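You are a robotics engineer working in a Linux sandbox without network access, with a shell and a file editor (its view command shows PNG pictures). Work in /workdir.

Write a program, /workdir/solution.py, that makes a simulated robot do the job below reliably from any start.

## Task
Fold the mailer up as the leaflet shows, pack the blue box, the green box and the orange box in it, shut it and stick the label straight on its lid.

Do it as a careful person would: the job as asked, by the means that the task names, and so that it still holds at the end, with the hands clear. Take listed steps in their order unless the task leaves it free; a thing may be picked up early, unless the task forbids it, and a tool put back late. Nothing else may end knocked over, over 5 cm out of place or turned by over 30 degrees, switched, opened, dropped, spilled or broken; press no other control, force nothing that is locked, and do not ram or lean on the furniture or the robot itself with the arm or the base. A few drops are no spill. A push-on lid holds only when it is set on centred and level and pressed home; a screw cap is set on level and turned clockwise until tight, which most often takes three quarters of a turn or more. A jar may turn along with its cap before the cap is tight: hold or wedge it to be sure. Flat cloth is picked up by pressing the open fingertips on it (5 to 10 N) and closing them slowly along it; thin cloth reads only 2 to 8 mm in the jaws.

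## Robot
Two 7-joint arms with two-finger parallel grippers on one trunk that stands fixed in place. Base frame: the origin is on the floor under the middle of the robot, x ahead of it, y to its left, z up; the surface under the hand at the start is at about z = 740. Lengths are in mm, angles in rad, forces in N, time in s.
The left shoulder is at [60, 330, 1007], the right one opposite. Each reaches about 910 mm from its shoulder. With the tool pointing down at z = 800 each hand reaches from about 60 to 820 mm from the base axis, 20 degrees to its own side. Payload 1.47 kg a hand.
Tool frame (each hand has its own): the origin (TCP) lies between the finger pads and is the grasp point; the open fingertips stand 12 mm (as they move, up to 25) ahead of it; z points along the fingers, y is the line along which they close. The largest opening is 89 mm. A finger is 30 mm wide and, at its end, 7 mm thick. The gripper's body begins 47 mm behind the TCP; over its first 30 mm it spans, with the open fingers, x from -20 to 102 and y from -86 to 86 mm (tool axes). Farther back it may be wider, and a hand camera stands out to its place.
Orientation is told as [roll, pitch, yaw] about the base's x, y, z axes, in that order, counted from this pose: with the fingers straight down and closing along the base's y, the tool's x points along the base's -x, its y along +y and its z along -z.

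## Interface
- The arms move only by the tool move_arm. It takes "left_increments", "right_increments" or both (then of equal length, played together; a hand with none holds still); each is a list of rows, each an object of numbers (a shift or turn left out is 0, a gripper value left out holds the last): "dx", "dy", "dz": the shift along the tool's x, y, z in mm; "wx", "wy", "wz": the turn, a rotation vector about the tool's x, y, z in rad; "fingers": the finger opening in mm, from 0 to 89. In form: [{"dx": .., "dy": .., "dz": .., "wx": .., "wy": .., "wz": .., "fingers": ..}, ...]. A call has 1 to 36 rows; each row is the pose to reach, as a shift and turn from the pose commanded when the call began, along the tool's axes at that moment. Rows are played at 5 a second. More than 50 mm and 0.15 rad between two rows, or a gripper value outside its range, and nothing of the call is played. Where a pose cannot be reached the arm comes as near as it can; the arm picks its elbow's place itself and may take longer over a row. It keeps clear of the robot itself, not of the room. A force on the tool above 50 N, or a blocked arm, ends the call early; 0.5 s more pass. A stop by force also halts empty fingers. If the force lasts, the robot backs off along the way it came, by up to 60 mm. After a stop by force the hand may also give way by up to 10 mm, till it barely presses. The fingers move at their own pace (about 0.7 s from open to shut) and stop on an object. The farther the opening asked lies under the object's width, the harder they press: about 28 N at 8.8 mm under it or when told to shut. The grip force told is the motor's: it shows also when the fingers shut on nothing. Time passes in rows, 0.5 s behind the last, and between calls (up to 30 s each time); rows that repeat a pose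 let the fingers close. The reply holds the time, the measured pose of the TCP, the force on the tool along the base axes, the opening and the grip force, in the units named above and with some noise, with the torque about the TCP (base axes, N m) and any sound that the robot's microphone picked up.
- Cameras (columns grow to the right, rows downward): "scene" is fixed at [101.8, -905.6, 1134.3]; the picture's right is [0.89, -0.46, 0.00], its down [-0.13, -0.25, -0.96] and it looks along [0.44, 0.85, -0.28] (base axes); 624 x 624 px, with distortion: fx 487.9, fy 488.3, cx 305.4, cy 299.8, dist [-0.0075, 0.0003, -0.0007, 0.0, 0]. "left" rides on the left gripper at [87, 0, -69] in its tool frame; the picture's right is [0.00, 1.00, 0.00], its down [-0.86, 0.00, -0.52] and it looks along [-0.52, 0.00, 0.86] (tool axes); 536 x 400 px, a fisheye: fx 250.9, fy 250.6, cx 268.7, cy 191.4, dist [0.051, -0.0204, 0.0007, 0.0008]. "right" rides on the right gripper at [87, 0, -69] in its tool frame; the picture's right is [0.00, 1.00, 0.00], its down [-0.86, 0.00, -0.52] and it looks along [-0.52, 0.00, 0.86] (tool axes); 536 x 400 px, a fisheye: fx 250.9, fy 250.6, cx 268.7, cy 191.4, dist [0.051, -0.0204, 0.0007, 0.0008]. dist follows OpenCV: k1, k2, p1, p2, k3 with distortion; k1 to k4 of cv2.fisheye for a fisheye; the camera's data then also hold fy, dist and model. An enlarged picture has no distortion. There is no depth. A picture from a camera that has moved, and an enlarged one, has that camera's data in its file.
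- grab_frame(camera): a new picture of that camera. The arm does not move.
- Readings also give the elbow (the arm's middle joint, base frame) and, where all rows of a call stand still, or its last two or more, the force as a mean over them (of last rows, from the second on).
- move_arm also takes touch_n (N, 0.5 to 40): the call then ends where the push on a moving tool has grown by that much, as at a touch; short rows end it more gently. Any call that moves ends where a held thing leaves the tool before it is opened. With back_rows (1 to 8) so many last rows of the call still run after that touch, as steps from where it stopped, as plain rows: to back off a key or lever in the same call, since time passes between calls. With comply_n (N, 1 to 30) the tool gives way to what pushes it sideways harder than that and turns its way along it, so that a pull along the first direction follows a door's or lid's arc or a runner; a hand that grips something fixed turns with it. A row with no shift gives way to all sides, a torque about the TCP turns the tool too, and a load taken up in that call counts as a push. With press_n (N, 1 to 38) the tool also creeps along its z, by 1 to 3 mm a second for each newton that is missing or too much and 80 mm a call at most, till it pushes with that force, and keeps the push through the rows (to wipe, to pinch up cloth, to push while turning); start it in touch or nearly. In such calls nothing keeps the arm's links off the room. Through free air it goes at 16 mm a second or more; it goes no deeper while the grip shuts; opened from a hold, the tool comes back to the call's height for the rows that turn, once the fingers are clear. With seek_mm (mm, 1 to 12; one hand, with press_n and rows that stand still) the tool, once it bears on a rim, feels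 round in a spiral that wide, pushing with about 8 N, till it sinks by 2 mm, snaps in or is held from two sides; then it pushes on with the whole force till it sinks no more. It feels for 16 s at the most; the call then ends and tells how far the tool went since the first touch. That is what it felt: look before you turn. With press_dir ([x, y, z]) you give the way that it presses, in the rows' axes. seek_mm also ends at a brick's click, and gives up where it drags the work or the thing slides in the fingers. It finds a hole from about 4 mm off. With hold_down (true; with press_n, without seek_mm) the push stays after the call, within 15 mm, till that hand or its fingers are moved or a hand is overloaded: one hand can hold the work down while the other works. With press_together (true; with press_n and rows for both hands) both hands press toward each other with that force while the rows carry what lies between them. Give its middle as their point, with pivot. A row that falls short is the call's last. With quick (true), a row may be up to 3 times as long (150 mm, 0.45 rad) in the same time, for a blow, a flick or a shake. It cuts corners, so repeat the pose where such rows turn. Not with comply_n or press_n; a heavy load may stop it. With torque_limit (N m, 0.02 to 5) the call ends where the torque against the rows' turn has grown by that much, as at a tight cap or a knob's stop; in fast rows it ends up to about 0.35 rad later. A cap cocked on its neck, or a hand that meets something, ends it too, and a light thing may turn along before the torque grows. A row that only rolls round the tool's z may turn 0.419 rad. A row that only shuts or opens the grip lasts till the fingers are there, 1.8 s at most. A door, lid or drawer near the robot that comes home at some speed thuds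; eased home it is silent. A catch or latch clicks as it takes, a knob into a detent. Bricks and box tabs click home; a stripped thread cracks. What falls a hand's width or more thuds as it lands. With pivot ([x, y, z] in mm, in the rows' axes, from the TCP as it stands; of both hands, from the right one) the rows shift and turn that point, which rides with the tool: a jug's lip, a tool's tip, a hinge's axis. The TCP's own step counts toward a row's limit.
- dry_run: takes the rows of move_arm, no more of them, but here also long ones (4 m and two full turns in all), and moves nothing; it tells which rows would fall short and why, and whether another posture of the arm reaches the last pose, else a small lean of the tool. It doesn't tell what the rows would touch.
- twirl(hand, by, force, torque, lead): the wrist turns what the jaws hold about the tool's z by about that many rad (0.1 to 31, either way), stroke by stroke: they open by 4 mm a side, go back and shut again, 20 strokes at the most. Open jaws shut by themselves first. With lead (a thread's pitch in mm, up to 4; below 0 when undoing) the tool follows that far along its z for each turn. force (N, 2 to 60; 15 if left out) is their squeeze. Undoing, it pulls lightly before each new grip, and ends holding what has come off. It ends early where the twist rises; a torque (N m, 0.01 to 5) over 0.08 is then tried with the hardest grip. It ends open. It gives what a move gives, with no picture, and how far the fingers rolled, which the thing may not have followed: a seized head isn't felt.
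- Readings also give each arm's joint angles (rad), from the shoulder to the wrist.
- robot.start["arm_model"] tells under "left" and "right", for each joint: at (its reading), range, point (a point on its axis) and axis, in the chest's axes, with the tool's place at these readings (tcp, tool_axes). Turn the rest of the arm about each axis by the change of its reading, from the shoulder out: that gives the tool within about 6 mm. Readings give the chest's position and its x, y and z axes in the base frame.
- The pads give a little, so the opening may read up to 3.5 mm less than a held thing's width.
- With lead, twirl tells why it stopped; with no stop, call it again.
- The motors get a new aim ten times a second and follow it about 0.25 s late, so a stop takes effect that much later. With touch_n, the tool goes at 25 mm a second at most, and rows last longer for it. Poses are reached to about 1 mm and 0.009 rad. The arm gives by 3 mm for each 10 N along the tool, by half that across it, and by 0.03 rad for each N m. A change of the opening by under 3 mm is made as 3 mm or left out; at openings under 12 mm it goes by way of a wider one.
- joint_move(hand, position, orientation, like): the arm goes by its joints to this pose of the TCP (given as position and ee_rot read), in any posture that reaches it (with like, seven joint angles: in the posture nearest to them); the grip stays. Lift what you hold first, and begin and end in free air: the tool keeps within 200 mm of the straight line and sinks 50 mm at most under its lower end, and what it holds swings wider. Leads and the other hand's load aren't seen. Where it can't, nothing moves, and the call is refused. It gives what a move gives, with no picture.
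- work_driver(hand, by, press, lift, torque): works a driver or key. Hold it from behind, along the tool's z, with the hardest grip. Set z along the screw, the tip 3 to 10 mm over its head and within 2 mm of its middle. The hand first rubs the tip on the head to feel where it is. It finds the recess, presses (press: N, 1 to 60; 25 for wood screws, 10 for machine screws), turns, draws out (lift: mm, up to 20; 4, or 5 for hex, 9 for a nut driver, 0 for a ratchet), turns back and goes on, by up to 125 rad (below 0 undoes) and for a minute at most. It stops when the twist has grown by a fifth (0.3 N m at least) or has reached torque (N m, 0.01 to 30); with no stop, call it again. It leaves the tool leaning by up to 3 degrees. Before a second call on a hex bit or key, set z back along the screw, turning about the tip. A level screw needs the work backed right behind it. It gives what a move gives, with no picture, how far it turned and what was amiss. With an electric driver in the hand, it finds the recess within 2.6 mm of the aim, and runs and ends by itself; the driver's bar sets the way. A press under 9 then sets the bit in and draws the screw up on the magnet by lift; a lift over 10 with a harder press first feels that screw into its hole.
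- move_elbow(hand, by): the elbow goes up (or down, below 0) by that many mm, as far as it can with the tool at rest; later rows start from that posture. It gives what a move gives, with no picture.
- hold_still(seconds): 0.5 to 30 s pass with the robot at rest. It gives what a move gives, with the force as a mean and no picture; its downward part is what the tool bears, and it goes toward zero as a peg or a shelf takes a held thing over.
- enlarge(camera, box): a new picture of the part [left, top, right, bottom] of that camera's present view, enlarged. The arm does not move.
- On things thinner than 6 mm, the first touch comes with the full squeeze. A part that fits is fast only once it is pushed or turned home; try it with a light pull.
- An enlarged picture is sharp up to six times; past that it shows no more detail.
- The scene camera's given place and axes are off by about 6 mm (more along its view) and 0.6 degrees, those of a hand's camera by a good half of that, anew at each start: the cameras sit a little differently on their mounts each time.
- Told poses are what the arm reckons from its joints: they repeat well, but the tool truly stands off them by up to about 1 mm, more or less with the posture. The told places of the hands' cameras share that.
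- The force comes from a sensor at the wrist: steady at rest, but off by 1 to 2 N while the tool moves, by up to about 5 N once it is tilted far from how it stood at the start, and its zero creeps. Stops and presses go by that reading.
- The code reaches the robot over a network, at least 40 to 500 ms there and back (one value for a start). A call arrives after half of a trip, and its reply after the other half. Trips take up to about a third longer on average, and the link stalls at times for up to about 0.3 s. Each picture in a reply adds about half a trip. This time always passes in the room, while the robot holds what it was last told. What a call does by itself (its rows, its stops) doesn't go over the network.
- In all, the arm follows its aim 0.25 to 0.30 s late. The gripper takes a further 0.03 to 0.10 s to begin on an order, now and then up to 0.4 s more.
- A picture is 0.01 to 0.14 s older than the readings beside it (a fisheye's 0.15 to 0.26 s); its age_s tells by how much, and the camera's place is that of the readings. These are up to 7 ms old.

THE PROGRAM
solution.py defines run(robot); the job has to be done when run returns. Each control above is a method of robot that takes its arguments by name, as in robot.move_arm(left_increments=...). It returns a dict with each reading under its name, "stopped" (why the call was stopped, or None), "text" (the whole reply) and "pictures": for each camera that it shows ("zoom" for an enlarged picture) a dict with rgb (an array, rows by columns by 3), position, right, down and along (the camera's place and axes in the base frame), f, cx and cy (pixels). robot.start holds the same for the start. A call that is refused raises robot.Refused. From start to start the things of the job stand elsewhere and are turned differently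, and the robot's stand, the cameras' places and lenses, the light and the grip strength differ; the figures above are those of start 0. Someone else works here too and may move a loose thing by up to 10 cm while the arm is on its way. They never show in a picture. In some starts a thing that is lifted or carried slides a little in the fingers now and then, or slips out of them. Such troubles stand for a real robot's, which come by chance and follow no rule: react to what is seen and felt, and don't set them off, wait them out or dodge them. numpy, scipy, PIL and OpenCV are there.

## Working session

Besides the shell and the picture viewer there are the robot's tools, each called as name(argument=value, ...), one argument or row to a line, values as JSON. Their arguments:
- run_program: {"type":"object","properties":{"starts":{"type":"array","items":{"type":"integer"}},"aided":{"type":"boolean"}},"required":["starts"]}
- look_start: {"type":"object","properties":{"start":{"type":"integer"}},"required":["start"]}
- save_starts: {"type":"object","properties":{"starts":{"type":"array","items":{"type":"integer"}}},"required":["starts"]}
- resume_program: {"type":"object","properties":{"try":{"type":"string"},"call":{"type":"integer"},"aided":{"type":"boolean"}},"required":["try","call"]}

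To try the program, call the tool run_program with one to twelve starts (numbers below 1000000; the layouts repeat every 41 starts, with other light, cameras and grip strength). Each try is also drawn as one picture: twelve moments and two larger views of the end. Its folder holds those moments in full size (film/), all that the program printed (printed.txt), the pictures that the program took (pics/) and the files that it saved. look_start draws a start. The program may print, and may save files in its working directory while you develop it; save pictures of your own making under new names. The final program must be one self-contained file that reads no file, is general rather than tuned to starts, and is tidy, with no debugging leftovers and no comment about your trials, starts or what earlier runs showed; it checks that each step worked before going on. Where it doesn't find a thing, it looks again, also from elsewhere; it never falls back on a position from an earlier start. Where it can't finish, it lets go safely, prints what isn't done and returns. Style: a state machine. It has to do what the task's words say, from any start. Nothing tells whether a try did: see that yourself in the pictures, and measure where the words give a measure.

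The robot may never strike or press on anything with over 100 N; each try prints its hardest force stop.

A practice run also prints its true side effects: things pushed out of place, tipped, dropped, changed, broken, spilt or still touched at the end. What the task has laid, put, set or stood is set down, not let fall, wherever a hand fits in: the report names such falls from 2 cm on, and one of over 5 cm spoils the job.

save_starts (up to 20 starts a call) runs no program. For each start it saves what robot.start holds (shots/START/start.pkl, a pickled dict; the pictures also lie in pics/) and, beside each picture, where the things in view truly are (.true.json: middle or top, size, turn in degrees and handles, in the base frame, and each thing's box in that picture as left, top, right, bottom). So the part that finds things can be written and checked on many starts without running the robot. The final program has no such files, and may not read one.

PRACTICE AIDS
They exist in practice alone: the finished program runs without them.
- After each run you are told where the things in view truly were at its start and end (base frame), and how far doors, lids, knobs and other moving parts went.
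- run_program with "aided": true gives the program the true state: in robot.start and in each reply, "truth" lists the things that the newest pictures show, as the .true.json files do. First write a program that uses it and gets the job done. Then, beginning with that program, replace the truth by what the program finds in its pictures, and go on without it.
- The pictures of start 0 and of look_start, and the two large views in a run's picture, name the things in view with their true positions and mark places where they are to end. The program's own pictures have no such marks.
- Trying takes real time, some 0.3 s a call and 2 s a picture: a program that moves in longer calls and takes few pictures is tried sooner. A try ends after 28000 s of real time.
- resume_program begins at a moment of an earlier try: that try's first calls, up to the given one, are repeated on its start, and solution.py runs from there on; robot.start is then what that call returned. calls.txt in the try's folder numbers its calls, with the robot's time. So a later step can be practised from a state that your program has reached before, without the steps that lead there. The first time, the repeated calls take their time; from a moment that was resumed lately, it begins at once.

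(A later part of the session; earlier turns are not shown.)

```bash
cd /workdir && ls -la . dev && wc -l dev/*.py
```

```text
.:
total 56
drwxr-xr-x  7 agent agent  4096 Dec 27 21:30 .
drwxr-xr-x 22 root  root   4096 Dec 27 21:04 ..
drwxr-xr-x  2 agent agent  4096 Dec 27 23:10 dev
drwxr-xr-x  2 agent agent  4096 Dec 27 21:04 pics
drwxr-xr-x 30 agent agent  4096 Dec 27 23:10 runs
drwxr-xr-x 42 agent agent  4096 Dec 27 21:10 shots
-rw-r--r--  1 agent agent 17702 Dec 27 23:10 solution.py
drwxr-xr-x  3 agent agent  4096 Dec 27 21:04 start0

dev:
total 17500
drwxr-xr-x 2 agent agent    4096 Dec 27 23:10 .
drwxr-xr-x 7 agent agent    4096 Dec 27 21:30 ..
-rw-r--r-- 1 agent agent    1107 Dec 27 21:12 cam.py
-rw-r--r-- 1 agent agent     692 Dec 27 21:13 e1.py
-rw-r--r-- 1 agent agent     795 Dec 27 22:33 e10.py
-rw-r--r-- 1 agent agent     355 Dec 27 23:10 e11.py
-rw-r--r-- 1 agent agent    1849 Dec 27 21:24 e2.py
-rw-r--r-- 1 agent agent     870 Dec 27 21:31 e3.py
-rw-r--r-- 1 agent agent    1207 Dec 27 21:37 e4.py
-rw-r--r-- 1 agent agent      65 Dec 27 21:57 e5.py
-rw-r--r-- 1 agent agent     338 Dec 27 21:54 e6.py
-rw-r--r-- 1 agent agent     108 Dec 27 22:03 e7.py
-rw-r--r-- 1 agent agent     325 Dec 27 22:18 e8.py
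-rw-r--r-- 1 agent agent    1120 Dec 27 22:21 e9.py
-rw-r--r-- 1 agent agent    6372 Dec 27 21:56 geo.py
-rw-r--r-- 1 agent agent     822 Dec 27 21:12 geo0.py
-rw-r--r-- 1 agent agent    1668 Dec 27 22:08 kin.py
-rwxr-xr-x 1 agent agent     104 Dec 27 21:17 last.sh
-rw-r--r-- 1 agent agent    4811 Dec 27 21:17 lib0.py
-rw-r--r-- 1 agent agent   10557 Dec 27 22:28 lib1.py
-rw-r--r-- 1 agent agent 2706683 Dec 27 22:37 m.png
-rw-r--r-- 1 agent agent 3125600 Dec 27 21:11 m_r0.png
-rw-r--r-- 1 agent agent 3118550 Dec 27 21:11 m_r1.png
-rw-r--r-- 1 agent agent 4305211 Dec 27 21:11 m_s0.png
-rw-r--r-- 1 agent agent 4275178 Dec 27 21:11 m_s1.png
-rw-r--r-- 1 agent agent    1036 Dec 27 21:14 mont.py
-rw-r--r-- 1 agent agent  236946 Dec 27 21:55 o.png
-rw-r--r-- 1 agent agent    2702 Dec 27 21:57 s1.py
-rw-r--r-- 1 agent agent    1933 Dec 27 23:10 s2.py
-rw-r--r-- 1 agent agent    4857 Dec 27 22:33 s3.py
-rw-r--r-- 1 agent agent     994 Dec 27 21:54 t1.py
-rw-r--r-- 1 agent agent     559 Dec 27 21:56 t2.py
-rw-r--r-- 1 agent agent     725 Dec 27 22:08 t3.py
-rw-r--r-- 1 agent agent    1077 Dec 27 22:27 t4.py
-rw-r--r-- 1 agent agent     313 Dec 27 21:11 truth.py
   24 dev/cam.py
   18 dev/e1.py
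   10 dev/e10.py
    5 dev/e11.py
   34 dev/e2.py
   15 dev/e3.py
   19 dev/e4.py
    2 dev/e5.py
    8 dev/e6.py
    2 dev/e7.py
    7 dev/e8.py
   13 dev/e9.py
  100 dev/geo.py
   12 dev/geo0.py
   29 dev/kin.py
   88 dev/lib0.py
  175 dev/lib1.py
   15 dev/mont.py
   35 dev/s1.py
   27 dev/s2.py
   60 dev/s3.py
   17 dev/t1.py
   11 dev/t2.py
   11 dev/t3.py
   17 dev/t4.py
    9 dev/truth.py
  763 total
```

```bash
cd /workdir && cat dev/lib1.py dev/s2.py dev/s3.py dev/e10.py
```

```text
import numpy as np, cv2, builtins
from scipy.spatial.transform import Rotation as Rot
_log=open('log.txt','w')
def print(*a): builtins.print(*a,file=_log,flush=True)
R0=np.diag([-1.,1,-1])
def rv(v): return Rot.from_rotvec(v).as_matrix()
def Rz(a): return rv([0,0,np.radians(a)])
def Rx(a): return rv([np.radians(a),0,0])
def Ry(a): return rv([0,np.radians(a),0])
def A(*v): return np.array(v,float)
def sin(a): return np.sin(np.radians(a))
def cos(a): return np.cos(np.radians(a))
def tip(g): return -30+np.sqrt(55**2-(g/2-9.03)**2)
def r1(v): return np.round(v,1).tolist()
def project(c,P):
    d=np.asarray(P,float)-c['position']; x=d@c['right']; y=d@c['down']; z=d@c['along']
    return np.stack([c['f']*x/z+c['cx'],c['f']*y/z+c['cy']],-1)
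def aim(cam,lx=0,ly=0): return Rx(-ly)@Ry(lx)@Rz(cam)@R0
def P(point,R,g=0,toward=None,off=None):
    """pose in the mailer frame: fingertip middle (or the tip of the pad on side `toward`) at point"""
    loc=A(0,0,tip(g))
    if toward is not None: loc[1]=np.sign(R[:,1]@A(*toward))*g/2
    if off is not None: loc=loc+off
    return (A(*point)-R@loc,R,g)
S=np.diag([-1.,1,1])
def mir(q,s=-1): return q if s>0 else (S@q[0],S@q[1]@np.diag([1.,-1,1]),q[2])
def _r(a,t):
    c,s=np.cos(t),np.sin(t); x,y,z=a
    K=np.array([[0,-z,y],[z,0,-x],[-y,x,0]]); return np.eye(3)+s*K+(1-c)*K@K
JAX=np.array([(0,0,1),(0,1,0)]*3+[(0,0,1)],float)
JPT=np.array([(0,0,0),(0,0,0),(0,0,293),(52.5,0,293),(-25,0,635.5),(-25,0,635.5),(-101,0,732.5)],float)
TCP0=np.array([-101,0,882.4]); TOOL0=np.diag([-1.,-1,1])
JLO=np.array([-3.05,-2.02,-3.05,-0.05,-3.05,-1.65,-3.05]); JHI=np.array([3.05,2.05,3.05,3.15,3.05,3.1,3.05])
SH=np.array([60,-330,1007.]); MY=np.diag([1.,-1,1])
def fk(q):
    R=np.eye(3); t=SH.copy(); ax=[]; pt=[]
    for a,p,v in zip(JAX,JPT,q):
        ax.append(R@a); pt.append(R@p+t); Q=_r(a,v); t=t+R@(p-Q@p); R=R@Q
    return R@TCP0+t,R@TOOL0,np.array(ax),np.array(pt)
def ik(h,p,R,q,like=None,n=60):
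    if h=='left': p,R=MY@p,MY@R@MY
    q=np.array(q,float)
    for i in range(n):
        a,B,ax,pt=fk(q); e=np.r_[(p-a)/300,Rot.from_matrix(R@B.T).as_rotvec()]
        J=np.vstack([np.cross(ax,a-pt).T/300,ax.T]); Ji=J.T@np.linalg.inv(J@J.T+1e-3*np.eye(6)); d=Ji@e
        if like is not None and i<n-8: d+=0.3*(np.eye(7)-Ji@J)@((like-q)*np.array([1,1,1,0,0,0,0]))
        elif abs(e).max()<1e-4: break
        q=np.clip(q+d*min(1,0.4/abs(d).max()),JLO,JHI)
    return q,np.linalg.norm(e[:3])*300+np.linalg.norm(e[3:])*300
def posture(h,W):
    path=[W[0]]
    for (p,R),(p2,R2) in zip(W,W[1:]):
        w=Rot.from_matrix(R2@R.T).as_rotvec(); n=int(max(np.linalg.norm(w)/0.25,np.linalg.norm(p2-p)/60))+1
        path+=[(p+(p2-p)*k/n,rv(w*k/n)@R) for k in range(1,n+1)]
    best=(None,1e9)
    for like in ((-0.4,0.6,1.0,2.0),(0.5,0.3,0,2.0)):
        for j7 in (-2,0,2):
            q0,e=ik(h,*W[0],[*like,0,0.5,j7],A(*like,0,0,0),40); q=q0; cost=0
            for p,R in path:
                q,e=ik(h,p,R,q,None,8); m=np.minimum(q-JLO,JHI-q)
                cost=max(cost,min(e,50)+10*np.maximum(0,0.4-m).sum()+max(0,abs(q[4])-1)+max(0,0.25-q[1])*3)
                if cost>best[1]: break
            if cost<best[1]: best=(q0,cost)
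    return best
class B:
    def __init__(s,robot,n=0):
        s.r=robot; s.last=robot.start; s.cmd={}; s.truth={}; s.n=n; s.k={}; s.Rm=np.eye(3); s.c=np.zeros(3); s.scene=None
        if 'left_position' not in s.last: s.last=robot.hold_still(seconds=0.5); s.n+=1
        for h in ('left','right'): s.cmd[h]=(s.pos(h),s.rot(h),s.last[h+'_finger_gap']); s.k[h]=2
        s.tr(robot.start); s.scene=(robot.start.get('pictures') or {}).get('scene')
    def tr(s,r):
        s.seen=[]
        for t in r.get('truth') or []: s.truth[t['name']]=t; s.seen.append(t['name'])
    def frame(s,c=None,yaw=None):
        if c is None: m=s.truth['mailer']; c=m['centre']; yaw=m['yaw']
        s.c=A(c[0],c[1],740); s.Rm=Rz(yaw); s.yaw=yaw
    def pos(s,h): return np.array(s.last[h+'_position'])
    def rot(s,h): return Rot.from_euler('xyz',s.last[h+'_ee_rot']).as_matrix()@R0
    def F(s,h): return s.Rm.T@np.array(s.last[h+'_contact_force'])
    def loc(s,p): return s.Rm.T@(p-s.c)
    def at(s,h): q=s.cmd[h]; return (s.loc(q[0]),s.Rm.T@q[1],q[2])
    def tippos(s,h,toward=None):
        R=s.Rm.T@s.rot(h); g=s.last[h+'_finger_gap']; return s.loc(s.pos(h))-P((0,0,0),R,g,toward)[0]
    def dense(s,paths,step,turn):
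        n=max(len(v) for v in paths.values()); out={h:[] for h in paths}; cur={h:s.cmd[h] for h in paths}
        for i in range(n):
            nx={}
            for h,v in paths.items():
                q=v[min(i,len(v)-1)]; nx[h]=(s.c+s.Rm@q[0],s.Rm@q[1],q[2])
            w={h:Rot.from_matrix(nx[h][1]@cur[h][1].T).as_rotvec() for h in paths}
            m=max(max(1,int(np.ceil(np.linalg.norm(nx[h][0]-cur[h][0])/step-1e-6)),int(np.ceil(np.linalg.norm(w[h])/turn))) for h in paths)
            for h in paths:
                a,b=cur[h],nx[h]
                out[h]+=[(a[0]+(b[0]-a[0])*j/m,rv(w[h]*j/m)@a[1],b[2]) for j in range(1,m+1)]
            cur=nx
        return out
    def play(s,paths,step=40,turn=0.13,**o):
        paths=s.dense(paths,step,turn); n=len(next(iter(paths.values())))
        if 'press_dir' in o: o['press_dir']=[float(x) for x in s.cmd[next(iter(paths))][1].T@s.Rm@A(*o['press_dir'])]
        for k in range(0,n,36):
            kw={}
            for h,v in paths.items():
                p0,Rc,_=s.cmd[h]; rows=[]
                for p,R,g in v[k:k+36]:
                    d=Rc.T@(p-p0); w=Rot.from_matrix(Rc.T@R).as_rotvec()
                    row=dict(zip(('dx','dy','dz','wx','wy','wz'),map(float,(*d,*w))))
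                    row['fingers']=float(np.clip(g,0,89)); rows.append(row)
                kw[h+'_increments']=rows
            s.last=s.r.move_arm(**kw,**o); s.n+=1
            for h,v in paths.items():
                s.cmd[h]=v[k:k+36][-1]
                e=s.pos(h)-s.cmd[h][0]; w=Rot.from_matrix(s.rot(h)@s.cmd[h][1].T).as_rotvec()
                if s.last['stopped'] or 'press_n' in o or [n for n in s.note() if not n.startswith('heard')]:
                    if s.note() and 'as was asked' not in str(s.last['stopped']): print('NOTE #%d'%s.n,h,r1(e),r1(np.degrees(w)),s.last[h+'_joint angles'],s.note())
                    s.cmd[h]=(s.pos(h),s.rot(h),s.cmd[h][2]); s.k[h]=0
                elif np.linalg.norm(s.F(h))<1.0:
                    s.k[h]+=1; a=1/min(s.k[h],12)
                    if np.linalg.norm(e)>4 or np.linalg.norm(w)>0.05: print('OFF #%d'%s.n,h,r1(e),r1(np.degrees(w)),s.last[h+'_joint angles']); a=1; s.k[h]=1
                    s.cmd[h]=(s.cmd[h][0]+a*e,rv(a*w)@s.cmd[h][1],s.cmd[h][2])
            if s.last['stopped']: break
        return s.last
    def note(s): return [l for l in s.last['text'].split('\n') if l and not l.startswith(('left_','right_','chest','time_s','left joints','right joints','stops so far'))]
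    def go(s,h,*qs,**o): return s.play({h:list(qs)},**o)
    def by(s,h,d,g=None,**o):
        q=s.at(h); return s.go(h,(q[0]+A(*d),q[1],q[2] if g is None else g),**o)
    def grip(s,h,g): q=s.at(h); return s.go(h,*[(q[0],q[1],g)]*3)
    def hold(s,h,q,n=30):
        s.go(h,(q[0]+A(0,0,60),q[1],q[2]),(q[0]+A(0,0,6),q[1],q[2]))
        s.go(h,*[s.at(h)]*5,press_n=n,press_dir=(0,0,-1),hold_down=True); s.show(h,'hold')
    def show(s,h,tag=''):
        print(tag,h[0],'#%d'%s.n,'tip',r1(s.tippos(h)),'err',r1(s.Rm.T@(s.pos(h)-s.cmd[h][0])),'F',r1(s.F(h)),'g',s.last[h+'_finger_gap'],*[n[:50] for n in s.note()])
    def zoom(s,p=(0,0,50),half=170,tag=''):
        p=s.c+s.Rm@A(*p)
        if s.scene is None: s.scene=s.grab('scene')
        u=project(s.scene,p); hh=min(300,half*s.scene['f']/((p-s.scene['position'])@s.scene['along']))
        u=np.clip(u,hh,623-hh)
        r=s.r.enlarge(camera='scene',box=[int(u[0]-hh),int(u[1]-hh),int(u[0]+hh),int(u[1]+hh)]); s.n+=1; s.tr(r); s.angles(tag); return r['pictures']['zoom']
    def grab(s,c):
        r=s.r.grab_frame(camera=c); s.n+=1; s.tr(r); return r['pictures'][c]
    def angles(s,tag=''):
        sh=lambda n:''.join(w[0] for w in n.split()[1:]) if n!='mailer lid' else 'lid'
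        m=s.truth.get('mailer')
        print('   @',tag,'#%d'%s.n,' '.join('%s=%.0f'%(sh(n),s.truth[n]['now']) for n in sorted(s.seen) if 'now' in s.truth[n] and abs(s.truth[n]['now'])>0.7), (m['centre'],m['yaw'],m['tilt']) if 'mailer' in s.seen else '')
    def table(s,h,q):
        s.go(h,(q[0]+A(0,0,60),q[1],q[2]),(q[0]+A(0,0,5),q[1],q[2]))
        s.go(h,(q[0]-A(0,0,4),q[1],q[2]),step=1.5,touch_n=1.5); z=s.loc(s.pos(h))[2]-q[0][2]; print('table',h,round(z,2)); return z

    def jump(s,h,q,*then):
        W=[(s.c+s.Rm@v[0],s.Rm@v[1]) for v in (q,*then)]; p,R=W[0]
        j,cost=posture(h,W)
        s.last=s.r.joint_move(hand=h,position=[float(v) for v in p],orientation=[float(v) for v in Rot.from_matrix(R@R0).as_euler('xyz')],like=[float(v) for v in j]); s.n+=1
        s.cmd[h]=(s.pos(h),s.rot(h),s.cmd[h][2]); s.k[h]=0; print('jump',h[0],round(cost,1),np.round(j,1).tolist(),np.round(s.last[h+'_joint angles'],1).tolist(),*s.note())
        return s.go(h,q)
    def swing(s,h,q):
        """to pose q, rolling the way round that joint 7 allows"""
        p0,Ra,g=s.at(h); Rb=q[1]
        D=Ra.T@Rb; tw=np.arctan2(D[1,0]-D[0,1],D[0,0]+D[1,1]); sg=1 if h=='right' else -1
        j=s.last[h+'_joint angles'][6]
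        tw=min((tw-2*np.pi,tw,tw+2*np.pi),key=lambda t:abs(j+sg*t))
        w=Rot.from_matrix(Rb@rv([0,0,-tw])@Ra.T).as_rotvec(); n=max(1,int(abs(tw)/0.5)+1)
        return s.go(h,*[(p0+(q[0]-p0)*k/n,rv(w*k/n)@Ra@rv([0,0,tw*k/n]),q[2]) for k in range(1,n+1)],step=48,turn=0.145)
def up(q,d=60,g=None): return (q[0]+A(0,0,d),q[1],q[2] if g is None else g)
def back(q,d=60,g=None): return (q[0]-d*q[1][:,2],q[1],q[2] if g is None else g)
def jaw(q,g): return (q[0],q[1],g)
def about(q,R,c): return (A(*c)+R@(q[0]-A(*c)),R@q[1],q[2])
def shift(q,d): return (q[0]+A(*d),q[1],q[2])
def fwall(th,X,d=25,lean=0,cam=0,g=0):
    q=P((X,-51.5-(71-d)*cos(th),1.5+(71-d)*sin(th)),aim(cam,lean,th-90),0); return jaw(q,g)
TIPS=np.array([(x,y,z) for sx in (1,-1) for sy in (1,-1) for x,y,z in ((12*sx,6*sy,0),(16*sx,6*sy,-4),(8.5*sx,11.5*sy,-5))],float)
def poke(point,n,R):
    """shut fingers touch, with their foremost corner, the plane through point whose normal n looks at the hand"""
    n=A(*n); return P(A(*point)-n*(TIPS@R.T@n).min(),R,0)
def tilted(az,tilt,cam):
    """hand's top leans by tilt toward the compass direction az (0 = +x, 90 = +y)"""
    return rv(A(-sin(az),cos(az),0)*np.radians(tilt))@Rz(cam)@R0
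def press(b,h,q,n,pull=(0,0,0)):
    b.go(h,up(q,5)); q=b.at(h)
    b.go(h,*[q]*3,*[shift(q,A(*pull)*k/3) for k in (1,2,3,3)],press_n=n,press_dir=(0,0,-1),hold_down=True); b.show(h,'hold')
def unpress(b,h,d=60):
    q=b.at(h); b.go(h,up(q,18),step=9); b.cmd[h]=(b.pos(h),b.rot(h),q[2]); b.k[h]=0; b.by(h,(0,0,d))
HAND={1:'right',-1:'left'}
class Flap:
    def __init__(s,o,az,L,cam,G=70): s.o=A(*o,0); s.az=az; s.u=A(cos(az),sin(az),0); s.L=L; s.cam=cam; s.G=G; s.z=0
    def d(s,th): return s.u*cos(th)+A(0,0,sin(th))
    def n(s,th): return s.u*sin(th)-A(0,0,cos(th))
    def pad(s,th,tilt,pre,g=None,off=0): return P(s.o+s.d(th)*(s.L-pre)+A(0,0,s.z)+s.n(th)*off,tilted(s.az,tilt,s.cam),s.G if g is None else g,s.u)
    def tipat(s,th,T,D=14,pre=0):
        R=tilted(s.az,T,s.cam); ax=R[:,2]; inw=-(s.u*cos(T)-A(0,0,sin(T))); E=s.o+A(0,0,1.5)+s.d(th)*s.L+s.n(th)*1.5
        if th+T<90: return P(E+D*ax-inw*(11.5-pre),R,0)
        return poke(E-s.d(th)*D,s.n(th),R)
    def held(s,th,depth,g=0): return jaw(P(s.o+s.d(th)*(s.L-depth)+A(0,0,1.5),tilted(s.az,90-th,s.cam),0),g)
def nick(b,h,f,pre,top=58,tilt=14):
    f.z=0; f.z=b.table(h,f.pad(0,3.5,-6))-0.5
    T=lambda th:np.interp(th,(0,top),(3.5,tilt)); Q=lambda th:np.interp(th,(0,24,60),(pre,pre,min(pre-1,6)))
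    b.go(h,*[f.pad(0,3.5,p) for p in (-6,-2,2,(2+pre)/2,pre,pre)],*[f.pad(th,T(th),Q(th)) for th in (*range(3,25,3),*range(30,top,6),top)],step=8); b.show(h,'nick')
    b.go(h,f.pad(top-10,tilt,3),f.pad(top-20,tilt,-10),up(f.pad(top-20,tilt,-12),22))
def push(b,h,f,to,T=26,rest=None,D=14):
    t0=np.degrees(np.arcsin(19/f.L)); q=shift(f.tipat(t0,T,D),f.u*10)
    b.go(h,up(q,45),up(q,45),up(q,45),q)
    b.go(h,*[f.tipat(t,T,D,np.interp(t+T,(45,75),(3,0))) for t in (*np.arange(t0,to,8),to,to)],step=12); b.show(h,'over')
    r=0.56*to-14 if rest is None else rest
    b.go(h,*[f.tipat(t,T,D) for t in np.linspace(to,r-8,6)],up(shift(f.tipat(r-8,T,D),f.u*8),60))
def away(b,s,z=170): h=HAND[s]; q=b.at(h); b.go(h,(A(q[0][0],q[0][1],max(z,q[0][2])),q[1],q[2]),(A(230*s,q[0][1],max(z,q[0][2])),q[1],q[2]))
def backear(b,s,to=170):
    w,o=HAND[s],HAND[-s]; f=Flap((90*s,81),90-90*s,47.5,90)
    b.jump(w,up(f.pad(0,3.5,-6),150),f.pad(0,3.5,-6),f.tipat(30,26),f.tipat(165,26))
    q=mir(P((-10,34,8),aim(90,-25,0),0),s); b.jump(o,up(q,150),q); press(b,o,q,26,(4*s,0,0))
    nick(b,w,f,6); b.zoom((60*s,81,20),120); push(b,w,f,to); b.zoom((60*s,81,20),120)
def fgrip(s,th,g=0,lean=15): return mir(fwall(th,-40,25,-lean,0,g),s)
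def frontwall(b,s,to=143):
    w,o=HAND[s],HAND[-s]; f=Flap((40*s,-51.5),-90,71,90+90*s)
    b.by(w,(60*s,-60,60)); b.jump(w,up(f.pad(0,3.5,-6),150),f.pad(0,3.5,-6),f.tipat(20,20),f.tipat(143,20),fgrip(-s,90))
    q=b.at(o); b.go(o,*[shift(q,(0,-3*k,0)) for k in (1,2,3,3)],press_n=26,press_dir=(0,0,-1),hold_down=True); b.show(o,'hold')
    nick(b,w,f,10); b.zoom((0,0,40),170); push(b,w,f,to,20,85)
    unpress(b,o); away(b,-s); b.zoom((0,0,40),170)
def holdfront(b,s,jump=True):
    h=HAND[s]; q=fgrip(-s,86,40)
    if jump: b.jump(h,up(q,130),q)
    b.go(h,up(q,60),q); b.grip(h,0); b.go(h,up(fgrip(-s,90),-2)); b.show(h,'front')
def letfront(b,s): h=HAND[s]; b.go(h,fgrip(-s,86)); b.grip(h,30); b.go(h,back(b.at(h),50))
def frontear(b,s,to=170):
    w=HAND[s]; R=aim(90); F=np.array([(x,y,0) for x in (-16,16) for y in (-6,6)]+[(x,y,0) for x in (-8.5,8.5) for y in (-11.5,11.5)])
    def orbit(al,r=34,off=1.5):
        d=A(cos(al),sin(al),0); n=A(sin(al),-cos(al),0)
        return mir(P(A(90,-51.5,32)+r*d+n*(off-(F@R.T@n).min()),R,0),s)
    b.jump(w,up(orbit(0,off=10),150),orbit(0),orbit(90),orbit(165)); b.go(w,orbit(0,off=10))
    b.go(w,*[orbit(a) for a in (*range(0,to,10),to,to)]); b.show(w,'ear'); b.zoom((60*s,-20,40),120)
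    b.go(w,*[orbit(a,off=3) for a in range(to-15,60,-15)],up(orbit(70,off=5),70)); b.zoom((60*s,-20,40),120)
def backwall(b,s):
    w,o=HAND[s],HAND[-s]; f=Flap((30*s,222.1),90,64,90+90*s)
    def path(ph,g=0): return Flap((30*s,51.5+170.6*cos(ph)),90,64+170.6*sin(ph),90+90*s).held(90,25,g)
    b.jump(w,up(f.pad(0,3.5,-6),150),f.pad(0,3.5,-6),f.tipat(20,8),path(0),path(45),path(90))
    q=mir(P((-35,150,12),aim(0,-25,-20),0),s); q2=mir(P((-25,0,12),aim(0,-5,-20),0),s); b.jump(o,up(q,160),q,q2); press(b,o,q,26,(0,8,0))
    nick(b,w,f,10,tilt=6); b.zoom((0,170,40),170); push(b,w,f,115,8); b.zoom((0,170,40),170)
    q=shift(path(0,56),(0,14,0)); b.go(w,up(q,50),up(q,50),q,jaw(q,35),path(0,12),path(0),path(0),path(0)); b.show(w,'tuck')
    unpress(b,o,110); b.go(o,up(q2,110)); press(b,o,q2,14)
    b.go(w,*[path(p) for p in np.linspace(0,92,24)]); b.show(w,92); b.zoom((0,40,90),210)
    unpress(b,o,110); b.by(o,(-70*s,-30,30))
    q=hold2(s,30); b.jump(o,up(q,130),q); b.go(o,q); b.zoom((-50*s,0,60),150); b.grip(o,0); b.show(o,'ears'); b.zoom((-50*s,0,60),150)
    b.grip(w,50); b.go(w,shift(b.at(w),(0,-15,55)),shift(b.at(w),(170*s,-30,55))); b.zoom((0,40,90),210)
def hold2(s,g=0): return mir(jaw(P((-90,4,22),aim(90,0,-15),0),g),s)
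def inner(t2,r,off=1.5):
    a=t2/2; n=A(cos(t2),0,sin(t2))
    return A(93.2-6.7*sin(a),0,72.6+6.7*cos(a))+r*A(-sin(t2),0,cos(t2))+off*n,n
def side(b,s,Y=0,L=-15):
    w,o=HAND[s],HAND[-s]; q=b.at(o)
    roll=lambda a:mir(about(mir(q,s),Ry(-a),(-93.2,0,0)),s)
    def strip(t,r=134): n=A(sin(t),0,-cos(t)); return mir(P(A(93.2+r*cos(t),Y,1.5+r*sin(t))+np.interp(t,(10,55),(16,6))*n,aim(90,35,L*t/80),0),s)
    def top(t2): p,n=inner(t2,48); return mir(poke(p+A(0,Y,0),n,aim(90,np.interp(t2,(0,90),(35,0)),L)),s)
    t0=mir(P((255,Y,28),aim(90,35),0),s); b.jump(w,up(t0,150),t0,strip(50),strip(80),top(85),hold2(-s)); b.go(w,t0)
    b.go(o,*[roll(a) for a in (3,6,9,11,11)]); b.show(o,'rolled'); b.zoom((120*s,0,40),170)
    b.go(w,mir(P((229,Y,26),aim(90,35),0),s),step=8); b.show(w,'under')
    b.go(o,*[roll(a) for a in (8,5,2,0)],up(q,-2)); b.show(o,'down'); b.zoom((120*s,0,40),170)
    b.go(w,*[strip(t) for t in range(20,61,4)]); b.show(w,'60'); b.show(o); b.zoom((70*s,0,60),150)
    b.go(w,*[strip(t) for t in range(64,81,4)],*[top(t) for t in range(0,86,10)],top(85)); b.show(w,'t85'); b.zoom((70*s,0,60),150)
    def two(x,z,xo=97): return mir(P((x,Y+4,z),aim(90,0,L),xo-x,(-1,0,0)),s)
    p=mir(b.at(w),s); p=p[0]+p[1][:,2]*tip(0)
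    b.go(w,*[two(p[0],p[2],p[0]+g) for g in (10,20,30,40,50,60,60)])
    b.go(w,*[two(p[0],z,p[0]+60) for z in (78,72,66)],*[two(x,z) for x,z in ((42,58),(45,50),(50,42))]); b.show(w,'in'); b.zoom((70*s,0,60),150)
    b.go(w,*[two(x,z) for x,z in ((55,36),(60,32),(65,30),(70,28))],*[two(x,28,96) for x in (75,80,84,84)]); b.show(w,'x84'); b.zoom((70*s,0,60),150)
    q=mir(jaw(P((90,Y+4,27),aim(90,0,L),0),0),s); b.go(w,*[q]*3); b.show(w,'pinch'); b.zoom((70*s,0,60),150)
    b.go(w,*[up(q,-d) for d in (2,4,6,6)]); b.show(w,'push'); b.go(w,q); b.zoom((70*s,0,60),150)
def run(robot):
    b=B(robot); b.frame(); away(b,1,250); away(b,-1,250)
    backear(b,-1); unpress(b,'right'); away(b,1); away(b,-1); backear(b,1); frontwall(b,1)
    holdfront(b,1,False); b.by('right',(-40,-20,0),step=10); b.grab('scene'); b.frame(); b.go('right',up(fgrip(-1,90),-2))
    frontear(b,-1); away(b,-1); letfront(b,1); away(b,1); b.zoom((0,0,40),170); b.frame()
    holdfront(b,-1); frontear(b,1); away(b,1); letfront(b,-1); away(b,-1); b.zoom((0,0,40),170); b.frame()
    backwall(b,-1); b.frame(); side(b,-1)
    b.grip('right',30); b.go('right',back(b.at('right'),70)); away(b,1); b.zoom((0,0,60),170)
    side(b,1)
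    b.grip('left',30); b.grip('right',30); b.go('left',back(b.at('left'),70)); b.go('right',back(b.at('right'),70)); away(b,1); away(b,-1); b.zoom((0,0,90),170)
```

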